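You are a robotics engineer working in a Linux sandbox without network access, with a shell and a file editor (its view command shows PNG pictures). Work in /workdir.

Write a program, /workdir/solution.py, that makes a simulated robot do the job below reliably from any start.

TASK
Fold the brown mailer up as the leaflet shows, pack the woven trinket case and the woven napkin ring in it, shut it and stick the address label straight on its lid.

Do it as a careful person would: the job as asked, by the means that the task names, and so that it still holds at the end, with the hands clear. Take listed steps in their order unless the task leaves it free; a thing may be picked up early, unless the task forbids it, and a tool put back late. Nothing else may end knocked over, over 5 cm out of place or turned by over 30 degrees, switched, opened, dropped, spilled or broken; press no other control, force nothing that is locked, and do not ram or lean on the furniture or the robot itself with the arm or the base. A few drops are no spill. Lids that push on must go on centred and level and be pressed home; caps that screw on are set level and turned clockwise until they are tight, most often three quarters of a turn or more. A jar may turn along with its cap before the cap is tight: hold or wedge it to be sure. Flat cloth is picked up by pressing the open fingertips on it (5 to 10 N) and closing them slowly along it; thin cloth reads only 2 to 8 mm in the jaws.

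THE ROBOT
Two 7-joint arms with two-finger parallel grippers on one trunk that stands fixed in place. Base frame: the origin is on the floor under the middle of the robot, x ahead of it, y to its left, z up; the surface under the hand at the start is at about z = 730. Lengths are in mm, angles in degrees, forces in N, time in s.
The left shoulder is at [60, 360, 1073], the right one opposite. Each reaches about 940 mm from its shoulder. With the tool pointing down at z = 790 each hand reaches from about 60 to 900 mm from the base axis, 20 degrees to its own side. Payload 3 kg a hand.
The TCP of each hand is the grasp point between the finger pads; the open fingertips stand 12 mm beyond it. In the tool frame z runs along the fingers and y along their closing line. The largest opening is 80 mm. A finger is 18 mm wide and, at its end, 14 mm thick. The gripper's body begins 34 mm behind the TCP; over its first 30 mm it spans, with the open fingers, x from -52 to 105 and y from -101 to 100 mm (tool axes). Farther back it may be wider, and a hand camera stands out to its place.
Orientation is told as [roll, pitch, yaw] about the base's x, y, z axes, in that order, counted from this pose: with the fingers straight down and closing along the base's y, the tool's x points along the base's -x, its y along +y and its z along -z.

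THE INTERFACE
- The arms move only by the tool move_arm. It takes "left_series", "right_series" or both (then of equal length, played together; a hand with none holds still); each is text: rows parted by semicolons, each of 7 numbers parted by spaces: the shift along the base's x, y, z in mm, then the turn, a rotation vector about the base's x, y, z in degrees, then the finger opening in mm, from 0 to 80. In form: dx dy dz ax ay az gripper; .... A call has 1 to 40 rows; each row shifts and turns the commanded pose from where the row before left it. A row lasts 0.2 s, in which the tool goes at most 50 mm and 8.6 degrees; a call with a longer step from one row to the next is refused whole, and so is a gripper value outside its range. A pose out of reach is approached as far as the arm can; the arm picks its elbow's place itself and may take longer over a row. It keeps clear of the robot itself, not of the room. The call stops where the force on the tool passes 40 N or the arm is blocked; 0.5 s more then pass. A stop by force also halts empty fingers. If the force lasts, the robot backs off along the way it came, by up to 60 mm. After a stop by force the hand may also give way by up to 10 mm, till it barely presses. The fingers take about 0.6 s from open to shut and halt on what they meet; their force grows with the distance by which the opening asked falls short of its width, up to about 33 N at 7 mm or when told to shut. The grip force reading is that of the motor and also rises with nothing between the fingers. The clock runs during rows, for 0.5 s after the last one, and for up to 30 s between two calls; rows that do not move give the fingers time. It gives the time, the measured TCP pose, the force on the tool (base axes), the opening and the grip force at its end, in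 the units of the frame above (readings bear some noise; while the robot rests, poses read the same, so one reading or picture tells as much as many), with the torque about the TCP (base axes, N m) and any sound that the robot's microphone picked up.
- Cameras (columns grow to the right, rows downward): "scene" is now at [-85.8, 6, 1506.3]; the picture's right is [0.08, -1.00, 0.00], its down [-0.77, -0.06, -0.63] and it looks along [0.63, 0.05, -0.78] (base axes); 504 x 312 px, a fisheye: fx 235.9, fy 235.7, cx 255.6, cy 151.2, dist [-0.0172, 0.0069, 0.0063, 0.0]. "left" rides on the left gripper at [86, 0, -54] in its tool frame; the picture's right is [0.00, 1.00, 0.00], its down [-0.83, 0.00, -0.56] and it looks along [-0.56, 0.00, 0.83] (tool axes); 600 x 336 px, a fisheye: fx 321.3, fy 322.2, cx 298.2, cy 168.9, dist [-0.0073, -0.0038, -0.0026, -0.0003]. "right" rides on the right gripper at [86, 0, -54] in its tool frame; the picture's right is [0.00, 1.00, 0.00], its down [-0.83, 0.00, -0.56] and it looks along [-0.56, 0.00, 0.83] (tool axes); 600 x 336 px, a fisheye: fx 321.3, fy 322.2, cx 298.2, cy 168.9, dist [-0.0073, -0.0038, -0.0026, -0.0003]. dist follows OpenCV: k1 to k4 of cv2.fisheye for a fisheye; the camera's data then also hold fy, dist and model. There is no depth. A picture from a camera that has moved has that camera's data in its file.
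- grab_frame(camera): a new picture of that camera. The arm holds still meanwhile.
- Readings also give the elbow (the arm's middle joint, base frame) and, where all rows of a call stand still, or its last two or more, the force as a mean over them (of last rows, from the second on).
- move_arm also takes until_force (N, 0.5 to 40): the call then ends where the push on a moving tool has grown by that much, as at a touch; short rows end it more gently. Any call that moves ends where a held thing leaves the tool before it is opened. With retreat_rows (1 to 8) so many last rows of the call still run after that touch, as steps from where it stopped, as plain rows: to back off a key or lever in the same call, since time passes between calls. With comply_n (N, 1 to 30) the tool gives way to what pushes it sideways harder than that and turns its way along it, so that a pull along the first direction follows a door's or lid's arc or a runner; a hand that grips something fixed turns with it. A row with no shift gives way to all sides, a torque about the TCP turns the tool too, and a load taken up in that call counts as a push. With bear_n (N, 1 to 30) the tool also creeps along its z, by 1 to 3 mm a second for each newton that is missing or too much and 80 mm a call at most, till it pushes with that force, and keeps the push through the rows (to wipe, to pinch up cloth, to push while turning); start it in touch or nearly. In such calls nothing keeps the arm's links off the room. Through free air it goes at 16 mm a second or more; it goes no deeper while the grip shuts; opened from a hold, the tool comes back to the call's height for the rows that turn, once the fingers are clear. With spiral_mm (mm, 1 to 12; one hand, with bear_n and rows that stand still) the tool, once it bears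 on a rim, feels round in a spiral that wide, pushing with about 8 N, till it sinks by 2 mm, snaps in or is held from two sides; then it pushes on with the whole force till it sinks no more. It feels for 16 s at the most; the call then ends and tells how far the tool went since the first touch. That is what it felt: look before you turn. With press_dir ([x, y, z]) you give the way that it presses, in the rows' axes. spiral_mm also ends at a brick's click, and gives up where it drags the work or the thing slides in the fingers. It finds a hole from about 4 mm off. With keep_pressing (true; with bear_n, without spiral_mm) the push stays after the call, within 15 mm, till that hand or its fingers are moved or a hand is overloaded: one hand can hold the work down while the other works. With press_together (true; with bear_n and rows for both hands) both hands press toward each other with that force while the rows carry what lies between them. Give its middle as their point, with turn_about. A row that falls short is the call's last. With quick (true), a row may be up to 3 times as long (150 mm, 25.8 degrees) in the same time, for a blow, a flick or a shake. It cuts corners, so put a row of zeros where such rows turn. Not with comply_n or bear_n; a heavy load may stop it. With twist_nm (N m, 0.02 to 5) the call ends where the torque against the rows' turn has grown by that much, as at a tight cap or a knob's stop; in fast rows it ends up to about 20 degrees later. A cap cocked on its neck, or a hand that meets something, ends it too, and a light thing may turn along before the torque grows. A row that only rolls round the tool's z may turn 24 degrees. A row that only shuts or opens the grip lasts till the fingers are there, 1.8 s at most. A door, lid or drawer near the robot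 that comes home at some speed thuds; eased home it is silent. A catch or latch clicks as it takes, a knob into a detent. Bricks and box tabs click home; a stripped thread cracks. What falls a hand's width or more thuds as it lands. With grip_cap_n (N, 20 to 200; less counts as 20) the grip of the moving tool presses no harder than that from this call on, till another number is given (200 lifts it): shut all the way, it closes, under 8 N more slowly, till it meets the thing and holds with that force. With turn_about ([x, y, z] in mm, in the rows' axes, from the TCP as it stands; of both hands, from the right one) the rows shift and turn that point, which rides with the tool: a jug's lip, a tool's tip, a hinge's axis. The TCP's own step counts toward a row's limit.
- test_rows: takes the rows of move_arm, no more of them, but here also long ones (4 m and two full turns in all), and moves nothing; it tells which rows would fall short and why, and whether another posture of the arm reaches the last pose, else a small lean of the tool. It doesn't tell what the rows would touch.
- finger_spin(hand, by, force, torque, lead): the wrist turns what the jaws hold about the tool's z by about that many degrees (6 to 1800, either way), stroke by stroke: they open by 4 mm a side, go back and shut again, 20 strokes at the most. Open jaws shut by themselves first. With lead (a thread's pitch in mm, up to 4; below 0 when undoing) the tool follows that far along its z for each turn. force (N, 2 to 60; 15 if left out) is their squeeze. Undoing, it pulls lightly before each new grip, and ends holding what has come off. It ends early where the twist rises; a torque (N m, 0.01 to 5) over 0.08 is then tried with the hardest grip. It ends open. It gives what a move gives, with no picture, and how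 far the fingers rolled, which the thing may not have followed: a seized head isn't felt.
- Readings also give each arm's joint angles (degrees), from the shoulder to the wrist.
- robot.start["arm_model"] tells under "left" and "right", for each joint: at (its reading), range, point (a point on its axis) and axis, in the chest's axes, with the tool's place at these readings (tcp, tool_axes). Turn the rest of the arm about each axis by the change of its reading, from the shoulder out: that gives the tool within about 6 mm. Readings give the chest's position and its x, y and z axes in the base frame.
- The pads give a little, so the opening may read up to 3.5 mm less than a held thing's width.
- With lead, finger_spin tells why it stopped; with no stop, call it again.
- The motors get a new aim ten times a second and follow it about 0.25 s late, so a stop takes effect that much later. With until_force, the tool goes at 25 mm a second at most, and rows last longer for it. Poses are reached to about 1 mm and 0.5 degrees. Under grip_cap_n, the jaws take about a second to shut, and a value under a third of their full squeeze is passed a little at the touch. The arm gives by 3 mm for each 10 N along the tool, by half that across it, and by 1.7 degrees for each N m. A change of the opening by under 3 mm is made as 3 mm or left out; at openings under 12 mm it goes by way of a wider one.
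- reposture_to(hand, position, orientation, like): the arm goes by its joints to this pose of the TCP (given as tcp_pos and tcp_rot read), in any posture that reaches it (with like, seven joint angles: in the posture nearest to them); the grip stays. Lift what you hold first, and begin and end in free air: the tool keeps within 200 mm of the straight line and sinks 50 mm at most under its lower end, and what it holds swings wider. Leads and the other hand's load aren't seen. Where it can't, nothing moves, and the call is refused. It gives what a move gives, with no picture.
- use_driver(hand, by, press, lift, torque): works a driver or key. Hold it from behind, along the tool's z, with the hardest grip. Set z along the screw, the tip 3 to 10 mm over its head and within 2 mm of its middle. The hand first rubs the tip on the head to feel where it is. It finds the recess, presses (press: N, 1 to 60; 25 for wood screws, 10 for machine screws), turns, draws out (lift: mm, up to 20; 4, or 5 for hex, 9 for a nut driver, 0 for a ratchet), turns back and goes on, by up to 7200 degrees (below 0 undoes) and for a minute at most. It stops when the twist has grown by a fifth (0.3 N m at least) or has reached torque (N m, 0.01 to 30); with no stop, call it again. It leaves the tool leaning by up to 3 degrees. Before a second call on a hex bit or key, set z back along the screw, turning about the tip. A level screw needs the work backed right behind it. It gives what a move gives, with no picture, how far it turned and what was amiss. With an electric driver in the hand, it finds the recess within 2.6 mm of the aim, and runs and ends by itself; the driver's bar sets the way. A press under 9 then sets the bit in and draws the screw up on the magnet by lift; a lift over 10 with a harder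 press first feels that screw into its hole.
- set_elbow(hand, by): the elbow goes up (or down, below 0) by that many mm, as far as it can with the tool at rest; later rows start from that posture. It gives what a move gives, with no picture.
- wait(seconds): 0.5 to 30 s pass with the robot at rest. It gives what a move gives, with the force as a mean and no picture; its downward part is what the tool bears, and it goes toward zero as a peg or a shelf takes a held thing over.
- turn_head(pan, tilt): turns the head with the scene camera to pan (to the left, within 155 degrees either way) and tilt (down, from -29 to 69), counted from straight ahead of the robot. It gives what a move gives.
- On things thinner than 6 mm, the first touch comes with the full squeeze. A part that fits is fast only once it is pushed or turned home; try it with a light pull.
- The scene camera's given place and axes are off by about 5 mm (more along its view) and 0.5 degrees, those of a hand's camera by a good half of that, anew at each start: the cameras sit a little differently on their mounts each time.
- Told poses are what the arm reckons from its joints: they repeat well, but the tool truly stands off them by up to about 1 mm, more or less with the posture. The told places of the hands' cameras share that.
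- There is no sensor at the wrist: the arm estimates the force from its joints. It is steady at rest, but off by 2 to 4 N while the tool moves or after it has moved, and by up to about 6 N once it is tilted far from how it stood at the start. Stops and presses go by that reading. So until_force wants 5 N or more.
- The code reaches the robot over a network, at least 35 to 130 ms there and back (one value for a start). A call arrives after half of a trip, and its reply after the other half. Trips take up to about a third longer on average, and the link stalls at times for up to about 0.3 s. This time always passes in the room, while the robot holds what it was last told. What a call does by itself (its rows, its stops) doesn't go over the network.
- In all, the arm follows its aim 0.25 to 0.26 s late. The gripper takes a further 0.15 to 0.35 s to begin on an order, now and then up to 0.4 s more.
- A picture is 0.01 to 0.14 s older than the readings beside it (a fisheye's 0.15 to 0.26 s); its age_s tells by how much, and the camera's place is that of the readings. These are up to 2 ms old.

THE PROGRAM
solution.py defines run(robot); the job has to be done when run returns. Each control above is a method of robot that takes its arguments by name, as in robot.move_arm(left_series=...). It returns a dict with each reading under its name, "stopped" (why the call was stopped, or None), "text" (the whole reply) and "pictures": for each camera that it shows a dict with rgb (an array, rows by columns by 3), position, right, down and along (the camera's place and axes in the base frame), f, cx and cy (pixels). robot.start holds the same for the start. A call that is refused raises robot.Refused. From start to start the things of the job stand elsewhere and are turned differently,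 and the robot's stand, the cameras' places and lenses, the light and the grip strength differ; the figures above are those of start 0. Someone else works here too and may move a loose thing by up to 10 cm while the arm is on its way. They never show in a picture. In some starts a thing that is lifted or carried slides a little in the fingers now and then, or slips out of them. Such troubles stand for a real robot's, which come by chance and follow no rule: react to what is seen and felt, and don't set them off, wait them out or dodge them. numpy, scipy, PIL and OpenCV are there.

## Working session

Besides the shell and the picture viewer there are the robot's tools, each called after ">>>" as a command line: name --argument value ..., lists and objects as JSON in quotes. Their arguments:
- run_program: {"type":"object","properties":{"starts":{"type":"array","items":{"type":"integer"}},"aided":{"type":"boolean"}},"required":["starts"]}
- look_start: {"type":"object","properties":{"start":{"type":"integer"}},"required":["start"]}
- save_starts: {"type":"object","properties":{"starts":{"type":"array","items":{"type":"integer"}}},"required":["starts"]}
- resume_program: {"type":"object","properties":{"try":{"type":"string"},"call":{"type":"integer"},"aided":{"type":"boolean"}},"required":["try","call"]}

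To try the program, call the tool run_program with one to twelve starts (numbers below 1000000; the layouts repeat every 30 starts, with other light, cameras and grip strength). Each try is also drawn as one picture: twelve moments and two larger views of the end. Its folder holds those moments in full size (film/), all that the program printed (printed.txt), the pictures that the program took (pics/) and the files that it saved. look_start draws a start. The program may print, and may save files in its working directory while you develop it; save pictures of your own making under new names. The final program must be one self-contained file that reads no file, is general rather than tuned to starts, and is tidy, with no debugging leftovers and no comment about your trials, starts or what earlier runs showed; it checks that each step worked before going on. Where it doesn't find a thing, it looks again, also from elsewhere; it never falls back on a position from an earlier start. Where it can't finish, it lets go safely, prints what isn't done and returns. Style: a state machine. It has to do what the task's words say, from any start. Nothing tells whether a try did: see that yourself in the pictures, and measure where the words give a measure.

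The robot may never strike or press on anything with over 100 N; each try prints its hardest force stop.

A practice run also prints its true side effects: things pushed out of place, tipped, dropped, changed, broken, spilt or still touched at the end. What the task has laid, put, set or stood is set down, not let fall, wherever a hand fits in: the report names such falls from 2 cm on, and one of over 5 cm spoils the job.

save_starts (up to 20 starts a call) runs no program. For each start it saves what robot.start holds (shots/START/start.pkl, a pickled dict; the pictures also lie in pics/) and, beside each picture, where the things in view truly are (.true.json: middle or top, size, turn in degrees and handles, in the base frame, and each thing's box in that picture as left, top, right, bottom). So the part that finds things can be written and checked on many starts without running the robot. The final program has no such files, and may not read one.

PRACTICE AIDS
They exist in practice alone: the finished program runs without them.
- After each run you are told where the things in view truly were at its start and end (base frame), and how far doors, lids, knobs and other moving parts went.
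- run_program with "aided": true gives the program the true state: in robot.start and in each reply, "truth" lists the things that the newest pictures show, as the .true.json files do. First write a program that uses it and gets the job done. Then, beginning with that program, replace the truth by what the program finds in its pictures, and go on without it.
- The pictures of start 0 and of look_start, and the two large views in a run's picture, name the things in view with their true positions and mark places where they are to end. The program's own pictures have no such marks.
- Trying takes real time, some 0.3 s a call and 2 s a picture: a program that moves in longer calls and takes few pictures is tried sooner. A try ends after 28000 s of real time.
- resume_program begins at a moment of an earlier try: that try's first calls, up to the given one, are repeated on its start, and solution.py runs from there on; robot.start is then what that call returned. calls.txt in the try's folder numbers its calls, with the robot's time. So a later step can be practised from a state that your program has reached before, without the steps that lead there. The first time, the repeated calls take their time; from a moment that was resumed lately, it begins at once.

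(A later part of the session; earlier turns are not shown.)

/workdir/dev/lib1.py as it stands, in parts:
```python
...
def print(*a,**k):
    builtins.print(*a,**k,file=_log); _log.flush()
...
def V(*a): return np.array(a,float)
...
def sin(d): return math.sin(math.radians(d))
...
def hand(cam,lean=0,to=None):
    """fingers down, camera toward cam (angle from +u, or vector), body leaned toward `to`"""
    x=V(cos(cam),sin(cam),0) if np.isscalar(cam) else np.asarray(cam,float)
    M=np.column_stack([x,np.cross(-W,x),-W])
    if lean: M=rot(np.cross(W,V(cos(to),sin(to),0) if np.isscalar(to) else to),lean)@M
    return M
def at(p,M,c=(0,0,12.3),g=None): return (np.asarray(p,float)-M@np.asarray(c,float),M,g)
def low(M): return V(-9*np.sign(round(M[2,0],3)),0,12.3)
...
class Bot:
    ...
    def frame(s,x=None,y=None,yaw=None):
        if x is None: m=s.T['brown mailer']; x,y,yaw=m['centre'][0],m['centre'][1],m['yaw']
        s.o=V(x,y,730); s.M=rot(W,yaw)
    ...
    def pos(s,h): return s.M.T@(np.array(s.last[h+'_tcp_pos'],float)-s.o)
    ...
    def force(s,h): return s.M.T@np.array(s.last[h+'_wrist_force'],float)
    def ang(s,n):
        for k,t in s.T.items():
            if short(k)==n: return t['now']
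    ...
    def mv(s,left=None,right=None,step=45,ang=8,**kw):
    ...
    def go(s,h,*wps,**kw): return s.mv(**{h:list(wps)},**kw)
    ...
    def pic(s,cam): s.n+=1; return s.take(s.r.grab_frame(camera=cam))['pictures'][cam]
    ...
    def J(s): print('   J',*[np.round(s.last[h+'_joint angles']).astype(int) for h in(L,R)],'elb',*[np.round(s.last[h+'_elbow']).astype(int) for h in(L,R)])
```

```bash
cd /workdir; dev/L 220 1
```

```text
13:35:56
== 019_start0
1 t27 wait l[-20.2  10.9  17.7] F[-1  5 13] r[   0.3 -116.2   22.8] F[1 0 3] | 414 -30 731 -84 0  front=33
4 t31 hold l[-21.1  97.3  17.5] F[-8 -5 31] r[   0.1 -116.6   23. ] F[1 0 2] | 414 -30 732 -84 0  front=33
5 t33 to70 r[ -0.8 -82.7  54.6] F[ 2 -6  4] | 415 -31 731 -84 0  front=67
6 t34    back to 20 r[  -0.  -114.8   20.6] F[0 0 3] | 415 -31 732 -84 0  front=34
7 t37    wait | 415 -31 732 -84 0  front=34
8 t39 to70 r[ -1.  -82.9  54.8] F[ 0 -7  3] | 415 -31 731 -84 0  front=67
9 t49  held r[ -0.8 -82.7  54.7] F[ 0 -6  3] | 415 -31 731 -84 0  front=67
10 t51    back to 20 r[   0.1 -114.5   21. ] F[0 1 2] | 415 -31 732 -84 0  front=36
11 t53    wait | 415 -31 732 -84 0  front=36
12 t56 to90 r[ -1.3 -63.3  55.6] F[ 2 -6  3] | 415 -31 732 -84 0  front=87
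13 t58    back to 25 r[  -0.9 -112.8   26.3] F[0 1 2] | 415 -31 732 -84 0  front=42
14 t60    wait | 415 -31 732 -84 0  front=42
15 t62 to90 r[ -0.9 -63.5  55.9] F[ 0 -6  4] | 415 -31 732 -84 0  front=87
16 t73  held r[ -0.9 -62.8  55.4] F[ 1 -5  4] | 415 -31 732 -84 0  front=88
17 t74    back to 25 r[  -0.7 -112.5   26.1] F[0 0 3] | 415 -31 732 -84 0  front=50
18 t77    wait | 415 -31 732 -84 0  front=50
19 t80 to110 r[ -0.8 -48.9  53.2] F[ 0 -6  2] | 415 -31 734 -84 3  back=2.6 front=105
20 t82    back to 35 r[  -0.7 -108.    34.6] F[0 0 2] | 415 -31 732 -84 1  front=54
21 t84    wait | 415 -31 732 -84 1  front=54
22 t88 to130 r[ -1.2 -35.7  46.5] F[ 0 -5  4] | 415 -31 731 -84 0  front=127
23 t90    back to 45 r[  -0.7 -102.2   42.1] F[-1  0  1] | 416 -31 732 -84 0  front=63
24 t92    wait | 416 -31 732 -84 0  front=63
25 t95 to130 r[ -0.3 -35.5  46.5] F[ 1 -4  4] | 416 -31 731 -84 0  front=128
26 t106  held r[ -0.3 -35.3  46.4] F[ 1 -3  4] | 416 -31 731 -84 0  front=128
27 t108    back to 45 r[  -0.5 -101.8   42. ] F[0 1 2] | 416 -31 732 -84 0  front=75
28 t110    wait | 416 -31 732 -84 0  front=75
29 t114 to150 r[ -1.1 -28.6  39.9] F[  4 -12  18] | 416 -31 731 -84 0  front=140 LfrontEar=-5.0 RfrontEar=-5.0
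30 t116    back to 55 r[ -0.4 -94.2  47.7] F[1 1 2] | 416 -31 732 -84 0  front=78
31 t118    wait | 416 -31 732 -84 0  front=78
   !! ['stopped in row 16 (right hand): the force on the tool passed its limit at 44 N (the readings are from after the stop); the commanded pose is now the measured one'] [ 24.4  25.3  16.2 141.3 -25.7  15.9  58.1]
32 t122 to170 r[ -1.  -27.5  38.4] F[ 1 -3  5] | 426 -31 731 -84 0  front=132
33 t124    back to 65 r[ -0.1 -85.9  52.3] F[1 1 2] | 426 -31 732 -84 0  front=80
34 t127    wait | 426 -31 732 -84 0  front=80
```

```bash
cd /workdir/dev; cat > e17.py <<'E'
def run(robot):
    b=Bot(robot); b.frame()
    side=b.o[0]>500
    face=(-9,0,12.3)
    if side:
        H=hand(180); P=hand(0); D=V(1,0,0); hp=V(-20,0,0); Lh=118.7; e=212; off=V(0,0,0); names=['Router','Rtop','Rinner']; ls=[118.7,61.7,54.9]
    else:
        H=hand(180,20,180); P=hand(90); D=V(0,1,0); hp=V(-10,0,0); Lh=206.5; e=258; off=V(0,0,0); names=['back','lid','tuck']; ls=[206.5,149.5,49.8]
    def pt(d,z): return at(off+D*d+W*z,P,face)
    b.mv([at(hp+V(-40,0,140),H,g=60),at(hp+W*30,H,low(H))],[at(D*(e+15)+V(40,0,150),P,g=40),pt(e+5,60)]); b.J()
    b.pic(R); b.pic(L)
    b.go(R,pt(e+5,3.5)); b.go(R,pt(e+5,-4),step=0.5,until_force=5); z0=b.pos(R)[2]-12.3; print('z0',z0)
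    b.go(R,pt(e+5,z0+3))
    b.go(L,at(hp+W*8,H,low(H))); b.go(L,at(hp+W*-4,H,low(H)),step=1.5); b.S('hold')
    def tip(): return sum(l*sin(b.ang(n)) for l,n in zip(ls,names))
    def S(t): print('%s r%s F%s tip %.1f'%(t,b.pos(R)-W*(12.3+z0),b.force(R),tip()),[b.ang(n) for n in names],b.T['brown mailer']['centre'])
    for pre,step in[(2,1.5),(3.5,1.5),(5,1.5),(7,1.5),(3.5,4),(2.5,4),(5,4)]:
        m=b.T['brown mailer']; sh=(b.M.T@(V(*m['centre'])-b.o))@D
        print('--- pre',pre,'step',step,'shift %.1f'%sh); ee=e+sh
        b.go(R,pt(ee+4,z0+2.5)); b.go(R,pt(ee+3,z0+0.2),step=0.6); S(' low')
        b.go(R,pt(ee-pre,z0+0.2),step=1.5); S(' push')
        for h in (5,12):
            b.go(R,pt(ee-pre-h*h/2/Lh-0.05*h,z0+0.2+h),step=step); S(' up%d'%h)
        b.go(R,pt(ee+4,z0+14)); S(' rel')
        b.go(R,pt(ee-30,z0+14),pt(ee-30,z0+7)); b.go(R,pt(ee-30,z0+2),step=2); b.go(R,pt(ee-30,z0+14),pt(ee+4,z0+14)); S(' flat')
        if b.force(L)[2]<8: b.go(L,at(hp+W*-4,H,low(H)),step=1.5); b.S('hold')
E
cat lib1.py e17.py > ../solution.py
```

```text
(no output)
```

>>> run_program --starts '[6,7]' --aided true

```text
start 6: the program ran to its end; ended at 94 s after 73 calls; force stops 2, the hardest at 40 N; side effects: order box is still touched; picture: runs/020_start6/film.png
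truly, at the start (base frame, mm): brown mailer middle [512.0, 32.0, 731.0], turned -102.0 degrees; woven trinket case middle [609.0, 308.0, 741.0], turned -114.0 degrees; brown mailer inside top [516.0, 31.0, 733.0], turned -102.0 degrees; woven napkin ring middle [449.0, 258.0, 740.0], turned 131.0 degrees; address label middle [588.0, -306.0, 805.0], turned -97.0 degrees; brown mailer right back ear middle [565.0, -95.0, 731.0], turned to 0.0 degrees (shut 90.0, open 0.0); brown mailer right wall top middle [480.0, -119.0, 731.0], turned to -0.0 degrees (shut 90.0, open 0.0); brown mailer right outer wall middle [486.0, -88.0, 731.0], turned to -0.0 degrees (shut 90.0, open 0.0); brown mailer right inner wall middle [473.0, -149.0, 731.0], turned to -0.0 degrees (shut 90.0, open 0.0); brown mailer right lid wing middle [646.0, -102.0, 731.0], turned to 0.0 degrees (shut 90.0, open 0.0); brown mailer right front ear middle [411.0, -62.0, 731.0], turned to -0.0 degrees (shut 90.0, open 0.0); brown mailer back wall middle [590.0, 15.0, 731.0], turned to -0.0 degrees (shut 90.0, open 0.0); label feeder middle [631.0, -312.0, 767.0], turned -97.0 degrees; brown mailer lid middle [667.0, -1.0, 731.0], turned to -0.0 degrees (shut 90.0, open 0.0); brown mailer left inner wall middle [550.0, 213.0, 731.0], turned to -0.0 degrees (shut 90.0, open 0.0); brown mailer front wall middle [434.0, 48.0, 731.0], turned to 0.0 degrees (shut 90.0, open 0.0)
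truly, at the end (base frame, mm): brown mailer middle [515.0, 38.0, 731.0], turned -103.0 degrees; woven trinket case middle [609.0, 308.0, 741.0], turned -114.0 degrees; brown mailer inside top [519.0, 37.0, 733.0], turned -103.0 degrees; woven napkin ring middle [449.0, 258.0, 740.0], turned 131.0 degrees; brown mailer right inner wall middle [475.0, -142.0, 732.0], turned to 0.0 degrees (shut 90.0, open 0.0); brown mailer right wall top middle [481.0, -112.0, 732.0], turned to -0.0 degrees (shut 90.0, open 0.0); brown mailer back wall middle [593.0, 21.0, 731.0], turned to 0.0 degrees (shut 90.0, open 0.0); brown mailer front wall middle [437.0, 55.0, 732.0], turned to 0.2 degrees (shut 90.0, open 0.0); brown mailer right outer wall middle [488.0, -81.0, 731.0], turned to 0.0 degrees (shut 90.0, open 0.0); brown mailer left outer wall middle [541.0, 157.0, 732.0], turned to 0.1 degrees (shut 90.0, open 0.0); brown mailer left back ear middle [616.0, 131.0, 732.0], turned to 0.0 degrees (shut 90.0, open 0.0); brown mailer left front ear middle [462.0, 165.0, 732.0], turned to 0.0 degrees (shut 90.0, open 0.0); brown mailer left wall top middle [548.0, 188.0, 732.0], turned to -0.0 degrees (shut 90.0, open 0.0); brown mailer right front ear middle [414.0, -54.0, 732.0], turned to 0.0 degrees (shut 90.0, open 0.0); brown mailer right back ear middle [567.0, -89.0, 732.0], turned to 0.0 degrees (shut 90.0, open 0.0); brown mailer lid middle [669.0, 4.0, 732.0], turned to -0.0 degrees (shut 90.0, open 0.0)
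truly, parts that move: brown mailer right back ear turns from 90 (shut) to 0 (open) degrees: 0 at the start, 0 to 0 on the way, 0 at the end; brown mailer right wall top turns from 90 (shut) to 0 (open) degrees: -0 at the start, -0.1 to 5.6 on the way, -0 at the end; brown mailer right outer wall turns from 90 (shut) to 0 (open) degrees: -0 at the start, -0 to 2.2 on the way, 0 at the end; brown mailer right inner wall turns from 90 (shut) to 0 (open) degrees: -0 at the start, -0 to 5.4 on the way, 0 at the end; brown mailer right lid wing turns from 90 (shut) to 0 (open) degrees: 0 at the start, 0 to 0 on the way, 0 at the end; brown mailer right front ear turns from 90 (shut) to 0 (open) degrees: -0 at the start, -0 to -0 on the way, 0 at the end; brown mailer back wall turns from 90 (shut) to 0 (open) degrees: -0 at the start, -0 to -0 on the way, 0 at the end; brown mailer lid turns from 90 (shut) to 0 (open) degrees: -0 at the start, -0 to -0 on the way, -0 at the end

start 7: the program crashed; ended at 100 s after 20 calls; force stops 0; side effects: order box is still touched; picture: runs/020_start7/film.png
truly, at the start (base frame, mm): brown mailer middle [469.0, -28.0, 731.0], turned -87.0 degrees; woven trinket case middle [650.0, 278.0, 741.0], turned 180.0 degrees; brown mailer inside top [473.0, -27.0, 733.0], turned -87.0 degrees; woven napkin ring middle [660.0, 369.0, 740.0], turned 125.0 degrees; address label middle [711.0, -253.0, 805.0], turned -53.0 degrees; brown mailer right outer wall middle [476.0, -149.0, 731.0], turned to -0.0 degrees (shut 90.0, open 0.0); brown mailer right wall top middle [478.0, -181.0, 731.0], turned to -0.0 degrees (shut 90.0, open 0.0); brown mailer right back ear middle [554.0, -135.0, 731.0], turned to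 0.0 degrees (shut 90.0, open 0.0); brown mailer right inner wall middle [480.0, -212.0, 731.0], turned to 0.0 degrees (shut 90.0, open 0.0); brown mailer right front ear middle [397.0, -144.0, 731.0], turned to -0.0 degrees (shut 90.0, open 0.0); brown mailer right lid wing middle [634.0, -121.0, 731.0], turned to 0.0 degrees (shut 90.0, open 0.0); brown mailer back wall middle [549.0, -23.0, 731.0], turned to -0.0 degrees (shut 90.0, open 0.0); brown mailer front wall middle [390.0, -32.0, 731.0], turned to -0.0 degrees (shut 90.0, open 0.0); brown mailer lid middle [627.0, -19.0, 731.0], turned to -0.0 degrees (shut 90.0, open 0.0); label feeder middle [745.0, -227.0, 767.0], turned -53.0 degrees; brown mailer left inner wall middle [459.0, 157.0, 731.0], turned to 0.0 degrees (shut 90.0, open 0.0)
truly, at the end (base frame, mm): brown mailer middle [469.0, -28.0, 731.0], turned -87.0 degrees; woven trinket case middle [650.0, 278.0, 741.0], turned 180.0 degrees; brown mailer inside top [473.0, -27.0, 733.0], turned -87.0 degrees; woven napkin ring middle [660.0, 369.0, 740.0], turned 125.0 degrees; address label middle [711.0, -253.0, 805.0], turned -53.0 degrees; brown mailer front wall middle [390.0, -32.0, 731.0], turned to 0.0 degrees (shut 90.0, open 0.0); brown mailer back wall middle [549.0, -23.0, 731.0], turned to 0.0 degrees (shut 90.0, open 0.0); brown mailer left outer wall middle [462.0, 94.0, 731.0], turned to 0.0 degrees (shut 90.0, open 0.0); brown mailer right outer wall middle [476.0, -150.0, 731.0], turned to 0.0 degrees (shut 90.0, open 0.0); brown mailer left front ear middle [384.0, 80.0, 731.0], turned to 0.0 degrees (shut 90.0, open 0.0); brown mailer left back ear middle [541.0, 89.0, 731.0], turned to 0.0 degrees (shut 90.0, open 0.0); brown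 mailer right front ear middle [397.0, -144.0, 731.0], turned to 0.0 degrees (shut 90.0, open 0.0); brown mailer right back ear middle [554.0, -135.0, 731.0], turned to 0.0 degrees (shut 90.0, open 0.0); brown mailer left wall top middle [461.0, 126.0, 731.0], turned to -0.0 degrees (shut 90.0, open 0.0); brown mailer lid middle [627.0, -19.0, 732.0], turned to -0.0 degrees (shut 90.0, open 0.0); brown mailer right wall top middle [478.0, -181.0, 731.0], turned to -0.0 degrees (shut 90.0, open 0.0)
truly, parts that move: brown mailer right outer wall turns from 90 (shut) to 0 (open) degrees: -0 at the start, -0 to -0 on the way, 0 at the end; brown mailer right wall top turns from 90 (shut) to 0 (open) degrees: -0 at the start, -0 to -0 on the way, -0 at the end; brown mailer right back ear turns from 90 (shut) to 0 (open) degrees: 0 at the start, 0 to 0 on the way, 0 at the end; brown mailer right inner wall turns from 90 (shut) to 0 (open) degrees: 0 at the start, 0 to 0 on the way, 0 at the end; brown mailer right front ear turns from 90 (shut) to 0 (open) degrees: -0 at the start, -0 to -0 on the way, 0 at the end; brown mailer right lid wing turns from 90 (shut) to 0 (open) degrees: 0 at the start, 0 to 0 on the way, 0 at the end; brown mailer back wall turns from 90 (shut) to 0 (open) degrees: -0 at the start, -0 to -0 on the way, 0 at the end; brown mailer front wall turns from 90 (shut) to 0 (open) degrees: -0 at the start, -0 to -0 on the way, 0 at the end
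Traceback (most recent call last):
  File "solution.py", line 110, in run
    b.go(R,pt(ee+4,z0+2.5)); b.go(R,pt(ee+3,z0+0.2),step=0.6); S(' low')
                                                               ~^^^^^^^^
  File "solution.py", line 106, in S
    def S(t): print('%s r%s F%s tip %.1f'%(t,b.pos(R)-W*(12.3+z0),b.force(R),tip()),[b.ang(n) for n in names],b.T['brown mailer']['centre'])
                                                                             ~~~^^
  File "solution.py", line 105, in tip
    def tip(): return sum(l*sin(b.ang(n)) for l,n in zip(ls,names))
                      ~~~^^^^^^^^^^^^^^^^^^^^^^^^^^^^^^^^^^^^^^^^^^
  File "solution.py", line 105, in <genexpr>
    def tip(): return sum(l*sin(b.ang(n)) for l,n in zip(ls,names))
                            ~~~^^^^^^^^^^
  File "solution.py", line 13, in sin
    def sin(d): return math.sin(math.radians(d))
                                ~~~~~~~~~~~~^^^
TypeError: must be real number, not NoneType
```

```bash
cd /workdir; dev/L 170 2
```

```text
13:44:32
== 020_start6
   J [ 20  32  12 125 -16  24 -57] [ 22  16   1 148   0  16 -56] elb [ 277  261 1296] [ 212 -297 1355]
z0 0.4999999999999538
8 t11 hold l[-20.5   0.3  14.9] F[-4 -5 17] r[226.4  -0.4  15.6] F[ 0 -2 -1] | 512 32 731 -102 0  
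--- pre 2 step 1.5 shift 0.0
 low r[224.6  -0.2   0. ] F[ 0.2 -1.1  0.2] tip 0.0 [0.0, -0.0, -0.0] [512.0, 32.0, 731.0]
 push r[220.9  -0.1   0.1] F[6.2 0.1 0.1] tip 0.0 [0.0, -0.0, -0.0] [512.0, 32.0, 731.0]
 up5 r[220.8   0.    3.9] F[ 6.5 -2.3 -1.2] tip 4.1 [1.8, 0.3, 0.0] [512.0, 32.0, 731.0]
 up12 r[218.4  -0.9  11.7] F[ 0.3 -1.4 -0.9] tip 3.2 [0.9, 0.8, 0.5] [512.0, 32.0, 731.0]
 rel r[225.   -0.7  13.6] F[-0.8 -1.1 -0.2] tip 3.2 [0.9, 0.8, 0.5] [512.0, 32.0, 731.0]
 flat r[224.4  -0.9  13. ] F[ 2.4 -2.   0.4] tip 0.0 [0.0, -0.0, 0.0] [512.0, 32.0, 731.0]
--- pre 3.5 step 1.5 shift 0.0
 low r[223.3  -0.7   0. ] F[ 1.5 -1.1  1.6] tip 0.0 [0.0, -0.0, 0.0] [512.0, 32.0, 731.0]
 push r[220.7  -0.3   0. ] F[13.6 -2.8  5.6] tip 0.0 [0.0, -0.0, 0.0] [512.0, 32.0, 731.0]
 up5 r[219.8  -0.1   3. ] F[11.5 -1.4 -0.9] tip 2.9 [1.4, 0.0, 0.0] [513.0, 32.0, 731.0]
 up12 r[216.   -0.9  11.2] F[ 0.8 -2.3 -0.9] tip 2.5 [0.0, 1.2, 1.3] [513.0, 32.0, 731.0]
 rel r[225.1  -0.2  13.7] F[-1.1 -2.  -0.3] tip 2.5 [0.0, 1.2, 1.3] [513.0, 32.0, 731.0]
   !! ['stopped in row 2 (left hand): the force on the tool passed its limit at 40 N (the readings are from after the stop); the commanded pose is now the measured one'] 
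 flat r[224.9   0.3  14.4] F[-1.2 -1.  -0.7] tip -0.0 [0.0, -0.1, 0.1] [513.0, 32.0, 731.0]
27 t37 hold l[-21.    1.5  15. ] F[-3 -5 15] r[225.    0.1  27.1] F[-1 -1 -1] | 513 32 731 -102 0  
--- pre 5 step 1.5 shift -0.2
 low r[223.9  -0.2   0.2] F[ 0.3 -0.4  0.9] tip -0.0 [0.0, -0.1, 0.1] [513.0, 32.0, 731.0]
 push r[220.4   0.4   0. ] F[10.8  0.2  1.2] tip -0.0 [0.0, -0.1, 0.1] [513.0, 32.0, 731.0]
 up5 r[219.7   0.5   4.5] F[ 9.3  1.1 -0.9] tip 4.9 [2.2, 0.2, 0.1] [513.0, 32.0, 731.0]
 up12 r[214.8   0.2  11.8] F[ 1.3 -0.4 -1.6] tip 4.2 [0.8, 1.2, 1.3] [513.0, 33.0, 731.0]
 rel r[224.6  -0.2  13.9] F[-0.7 -1.6 -2.1] tip 4.2 [0.8, 1.2, 1.3] [513.0, 33.0, 731.0]
 flat r[224.6  -1.   14.2] F[-1.  -1.3 -1.7] tip 0.0 [0.0, -0.0, 0.0] [513.0, 33.0, 731.0]
--- pre 7 step 1.5 shift -1.2
 low r[222.5  -0.1  -0.3] F[ 0.1 -0.7  1. ] tip 0.0 [0.0, -0.0, 0.0] [513.0, 33.0, 731.0]
   !! ['stopped in row 7 (left hand): the force on the tool passed its limit at 40 N (the readings are from after the stop); the commanded pose is now the measured one'] 
 push r[219.    0.2  -0.2] F[ 0.3 -1.6  0.1] tip 0.2 [0.1, -0.0, 0.0] [514.0, 35.0, 731.0]
 up5 r[212.    0.2   4.7] F[ 1.3 -1.3 -1.4] tip 0.2 [0.1, -0.0, 0.0] [514.0, 38.0, 731.0]
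 up12 r[211.4   0.3  12.4] F[ 0.6 -1.5 -1.5] tip 0.2 [0.1, -0.0, 0.0] [514.0, 38.0, 731.0]
 rel r[223.7   0.   14.4] F[-1.9 -1.5 -1. ] tip 0.2 [0.1, -0.0, 0.0] [514.0, 38.0, 731.0]
 flat r[224.   -0.4  13.7] F[-1.5 -0.   0.1] tip 0.0 [0.0, -0.0, 0.0] [514.0, 38.0, 731.0]
46 t63 hold l[-21.3   2.   14.8] F[-3 -5 15] r[223.8  -0.4  26.8] F[-1  0  0] | 514 38 731 -103 0  
--- pre 3.5 step 4 shift -6.3
 low r[217.8  -0.8   0.1] F[0.1 0.1 1.1] tip 0.0 [0.0, -0.0, 0.0] [514.0, 38.0, 731.0]
 push r[214.4  -0.2  -0.1] F[10.7 -0.5  0.5] tip 0.0 [0.0, -0.0, -0.0] [514.0, 38.0, 731.0]
 up5 r[214.5  -0.    4.2] F[ 9.6 -1.1 -1.5] tip 4.3 [2.0, 0.1, -0.0] [514.0, 38.0, 731.0]
 up12 r[212.8  -0.6  11.4] F[ 9.4 -1.1 -0.3] tip 13.7 [1.2, 5.6, 5.4] [514.0, 38.0, 731.0]
 rel r[218.2  -0.6  13.5] F[-0.5 -0.7 -1. ] tip 2.3 [0.3, 0.8, 0.9] [514.0, 38.0, 731.0]
 flat r[218.1  -0.8  14.2] F[-0.9 -1.6 -1.4] tip 0.0 [0.0, -0.0, 0.0] [514.0, 38.0, 731.0]
--- pre 2.5 step 4 shift -6.3
 low r[217.7  -0.3   0.3] F[-0.2 -2.1  0.6] tip 0.0 [0.0, -0.0, 0.0] [514.0, 38.0, 731.0]
 push r[214.1  -0.8  -0.1] F[ 5.6 -1.   0.4] tip 0.0 [0.0, -0.0, 0.0] [514.0, 38.0, 731.0]
 up5 r[214.   -0.7   3.8] F[ 5.4  0.  -2.6] tip 3.8 [1.8, 0.1, 0.0] [514.0, 38.0, 731.0]
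 up12 r[211.   -1.2  11.8] F[ 0.  -1.5 -2.1] tip 2.7 [0.3, 1.2, 0.8] [515.0, 38.0, 731.0]
 rel r[218.1  -0.7  14. ] F[-1.5 -1.5 -0.8] tip 2.7 [0.3, 1.2, 0.8] [515.0, 38.0, 731.0]
 flat r[219.   -0.6  13.9] F[-2.  -1.2 -1. ] tip 0.0 [0.0, -0.0, 0.0] [515.0, 38.0, 731.0]
--- pre 5 step 4 shift -6.5
 low r[216.9  -0.5  -0.1] F[-0.5 -1.4  1.1] tip 0.0 [0.0, -0.0, 0.0] [515.0, 38.0, 731.0]
 push r[214.3  -0.4   0. ] F[12.8 -2.1  4.8] tip 0.0 [0.0, -0.0, 0.0] [515.0, 38.0, 731.0]
 up5 r[213.8  -0.3   3.5] F[11.1 -0.1 -1.4] tip 3.5 [1.7, 0.0, 0.0] [515.0, 38.0, 731.0]
 up12 r[208.2  -0.6  10.8] F[-0.5 -0.9 -1.2] tip 2.7 [0.1, 1.3, 1.1] [515.0, 38.0, 731.0]
 rel r[218.4  -1.   12.9] F[-2.2 -0.7 -1.3] tip 2.7 [0.1, 1.3, 1.1] [515.0, 38.0, 731.0]
 flat r[218.6  -0.7  13.3] F[-2.2 -1.9 -0.4] tip 0.0 [0.0, -0.0, 0.0] [515.0, 38.0, 731.0]
== 020_start7
   !! ['right hand out of reach, approached as far as the arm can: row 17 (row 17: joint 7 at its end (1 is at the shoulder); short by 6.0 mm and 4.0 degrees)'] [ 23.7  3
   J [ 24  33  20 129  35   6 -82] [ 78  64 -74  93  64  75 119] elb [ 267  238 1294] [ 200  -89 1189]
   !! ['right hand out of reach, approached as far as the arm can: row 1 (row 1: the arm would meet the other arm; short by 27.0 mm and 7.0 degrees)'] [ 77.9  65.5 -75.3 
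   !! off right [ 58.4 209.7 167.9] [ 64.4 202.1 185.5] [78.0, 65.5, -75.3, 92.8, 65.2, 75.4, 118.6]
   !! off right [ 51.9 216.6 150.2] [ 64.4 202.1 185.5] [78.0, 65.5, -75.3, 92.8, 65.2, 75.4, 118.6]
   !! off right [ 45.5 223.4 132.6] [ 64.4 202.1 185.5] [78.0, 65.5, -75.3, 92.8, 65.2, 75.4, 118.6]
   !! off right [ 39.  230.3 115. ] [ 64.4 202.1 185.5] [78.0, 65.5, -75.3, 92.8, 65.2, 75.4, 118.6]
   !! off right [ 32.6 237.2  97.3] [ 64.4 202.1 185.5] [78.0, 65.5, -75.3, 92.8, 65.2, 75.4, 118.6]
   !! off right [ 26.1 244.1  79.7] [ 64.4 202.2 185.5] [78.0, 65.5, -75.3, 92.8, 65.2, 75.4, 118.6]
   !! off right [ 19.7 251.   62.1] [ 64.4 202.2 185.5] [78.0, 65.5, -75.3, 92.8, 65.2, 75.4, 118.6]
   !! off right [ 13.2 257.9  44.4] [ 64.4 202.1 185.5] [78.0, 65.5, -75.3, 92.8, 65.2, 75.4, 118.6]
   !! off right [  6.8 264.8  26.8] [ 64.4 202.1 185.5] [78.0, 65.5, -75.3, 92.8, 65.2, 75.4, 118.6]
   !! off right [  0.3 271.7   9.2] [ 64.4 202.1 185.5] [78.0, 65.5, -75.3, 92.8, 65.2, 75.4, 118.6]
   !! off right [  0.  272.    8.3] [ 64.4 202.1 185.5] [78.0, 65.5, -75.3, 92.8, 65.2, 75.4, 118.6]
z0 173.19999999999996
   !! off right [  0.  272.  188.5] [ 63.8 202.3 364.9] [74.9, 73.7, -103.3, 79.5, 75.6, 105.5, 118.9]
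18 t97 hold l[-6.   0.1 17.3] F[-5 -6 17] r[ 64.1 202.2 365.1] F[-1  2 -3] | 469 -28 731 -87 0  
--- pre 2 step 1.5 shift 0.0
   !! off right [  0. 271. 188.] [ 64.1 202.2 365.1] [74.8, 73.6, -103.2, 79.4, 75.6, 105.6, 118.9]
   !! off right [ -0.  270.  185.7] [ 63.9 201.  362.2] [75.2, 73.8, -103.1, 80.0, 75.6, 105.3, 118.8]
                            ~~~^^^^^^^^^^
  File "solution.py", line 13, in sin
    def sin(d): return math.sin(math.radians(d))
                                ~~~~~~~~~~~~^^^
TypeError: must be real number, not NoneType
```

```bash
cd /workdir; cat dev/lib1.py; ls dev runs; cat dev/L
```

```text
import numpy as np, cv2, math, json, pickle, time, builtins, os, sys
from scipy.spatial.transform import Rotation as Rot
_log=open('log.txt','w') if 'runs' in os.getcwd() else sys.stdout
def print(*a,**k):
    builtins.print(*a,**k,file=_log); _log.flush()
np.set_printoptions(precision=1,suppress=True)
L,R='left','right'
R0=np.diag([-1.,1.,-1.])
def V(*a): return np.array(a,float)
def rpy(r=0,p=0,y=0): return Rot.from_euler('xyz',[r,p,y],degrees=True).as_matrix()@R0
def rot(axis,deg):
    a=np.asarray(axis,float); return Rot.from_rotvec(a/np.linalg.norm(a)*math.radians(deg)).as_matrix()
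def sin(d): return math.sin(math.radians(d))
def cos(d): return math.cos(math.radians(d))
U,Vv,W=np.eye(3)
def hand(cam,lean=0,to=None):
    """fingers down, camera toward cam (angle from +u, or vector), body leaned toward `to`"""
    x=V(cos(cam),sin(cam),0) if np.isscalar(cam) else np.asarray(cam,float)
    M=np.column_stack([x,np.cross(-W,x),-W])
    if lean: M=rot(np.cross(W,V(cos(to),sin(to),0) if np.isscalar(to) else to),lean)@M
    return M
def at(p,M,c=(0,0,12.3),g=None): return (np.asarray(p,float)-M@np.asarray(c,float),M,g)
def low(M): return V(-9*np.sign(round(M[2,0],3)),0,12.3)
SHT={'brown mailer ':'','right ':'R','left ':'L',' wall':'','wall ':'','lid wing':'wing','tuck flap':'tuck',' ear':'Ear'}
def short(n):
    for a,c in SHT.items(): n=n.replace(a,c)
    return n
class Bot:
    def __init__(s,robot):
        s.r=robot; s.last=robot.start; s.p={};s.R={};s.g={}; s.T={}; s.fresh=set(); s.n=0
        for h in(L,R): s.sync(h); s.g[h]=min(80,max(0,s.last[h+'_finger_gap']))
        s.take(s.last); s.M=np.eye(3); s.o=V(0,0,730)
    def take(s,rep):
        s.last=rep; s.fresh=set()
        for t in rep.get('truth') or []: s.T[t['name']]=t; s.fresh.add(t['name'])
        s.extra=[l for l in rep['text'].split('\n') if not l.startswith(('clock','left_','right_','chest','head pan','stops so far','left joints allow','right joints allow'))]
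        return rep
    def frame(s,x=None,y=None,yaw=None):
        if x is None: m=s.T['brown mailer']; x,y,yaw=m['centre'][0],m['centre'][1],m['yaw']
        s.o=V(x,y,730); s.M=rot(W,yaw)
    def sync(s,h): s.p[h]=np.array(s.last[h+'_tcp_pos'],float); s.R[h]=rpy(*s.last[h+'_tcp_rot'])
    def pos(s,h): return s.M.T@(np.array(s.last[h+'_tcp_pos'],float)-s.o)
    def cmd(s,h): return s.M.T@(s.p[h]-s.o)
    def ori(s,h): return s.M.T@s.R[h]
    def force(s,h): return s.M.T@np.array(s.last[h+'_wrist_force'],float)
    def ang(s,n):
        for k,t in s.T.items():
            if short(k)==n: return t['now']
    def path(s,h,wps,step,ang):
        out=[];p,M,g=s.p[h],s.R[h],s.g[h]
        for w in wps:
            w=tuple(w)+(None,)*(3-len(w))
            p1=p if w[0] is None else s.o+s.M@np.array(w[0],float); M1=M if w[1] is None else s.M@w[1]; g=g if w[2] is None else w[2]
            rv=Rot.from_matrix(M1@M.T).as_rotvec()
            n=max(1,int(math.ceil(max(np.linalg.norm(p1-p)/step,np.degrees(np.linalg.norm(rv))/ang)-1e-6)))
            for i in range(1,n+1): out.append((p+(p1-p)*i/n,Rot.from_rotvec(rv*i/n).as_matrix()@M,g))
            p,M=p1,M1
        return out
    def mv(s,left=None,right=None,step=45,ang=8,**kw):
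        paths={h:s.path(h,w,step,ang) for h,w in((L,left),(R,right)) if w}
        n=max(len(v) for v in paths.values())
        paths={h:v+[v[-1]]*(n-len(v)) for h,v in paths.items()}
        for k in range(0,n,40):
            args={}
            for h,v in paths.items():
                rows=[]
                for p,M,g in v[k:k+40]:
                    d=p-s.p[h]; a=Rot.from_matrix(M@s.R[h].T).as_rotvec(degrees=True)
                    rows.append(' '.join('%.3f'%x for x in [*d,*a,g])); s.p[h],s.R[h],s.g[h]=p,M,g
                args[h+'_series']='; '.join(rows)
            s.take(s.r.move_arm(**args,**kw)); s.n+=1
            if s.extra and not(kw.get('until_force') and s.last['stopped'] and 'limit' not in s.last['stopped']): print('   !!',[l[:230] for l in s.extra],*[np.array(s.last[h+'_joint angles']) for h in paths])
            reset=any('measured one' in l or 'out of reach' in l for l in s.extra)
            if s.last['stopped'] and not kw.get('until_force'):
                for h in(L,R): s.sync(h)
            elif reset or s.last['stopped']:
                for h in paths: s.sync(h)
            for h in paths:
                e=np.linalg.norm(s.cmd(h)-s.pos(h))
                if e>9 and not kw.get('bear_n'): print('   !! off',h,s.cmd(h),s.pos(h),s.last[h+'_joint angles'])
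            if s.last['stopped']: break
        return s.last
    def go(s,h,*wps,**kw): return s.mv(**{h:list(wps)},**kw)
    def by(s,h,d,**kw): return s.go(h,(s.cmd(h)+np.asarray(d,float),),**kw)
    def pic(s,cam): s.n+=1; return s.take(s.r.grab_frame(camera=cam))['pictures'][cam]
    def wait(s,t): s.n+=1; return s.take(s.r.wait(seconds=t))
    def S(s,tag='',hs=(L,R),th=1.5):
        m=s.T.get('brown mailer')
        print('%d t%.0f'%(s.n,s.last['clock']),tag,*['%s%s F%s'%(h[0],s.pos(h),np.round(s.force(h)).astype(int)) for h in hs],'|',*([*[int(x) for x in m['centre']],int(m['yaw']),m['tilt'],'' if 'brown mailer' in s.fresh else '(old)'] if m else []),' '.join('%s=%.0f'%(short(n),t['now']) if abs(t['now'])>8 else '%s=%.1f'%(short(n),t['now']) for n,t in sorted(s.T.items()) if 'now' in t and n in s.fresh and abs(t['now'])>th))
    def J(s): print('   J',*[np.round(s.last[h+'_joint angles']).astype(int) for h in(L,R)],'elb',*[np.round(s.last[h+'_elbow']).astype(int) for h in(L,R)])
dev:
L
cam.py
e1.py
e10.py
e11.py
e12.py
e13.py
e14.py
e15.py
e16.py
e17.py
e2.py
e3.py
e4.py
e5.py
e6.py
e7.py
e8.py
e9.py
ikt.py
kin.py
lib0.py
lib1.py
mont.py
r1.py

runs:
003_start0
004_start0
005_start0
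006_start0
007_start0
008_start0
009_start0
010_start0
011_start0
012_start6
013_start6
014_start5
014_start6
014_start9
015_start0
016_start0
016_start6
017_start6
018_start0
018_start6
019_start0
020_start6
020_start7
#!/bin/bash
cd /workdir; date +%T; for r in $(ls runs | tail -${2:-1}); do d=runs/$r; echo "== $r"; cat $d/log.txt | cut -c1-${1:-200}; tail -5 $d/printed.txt; done
```

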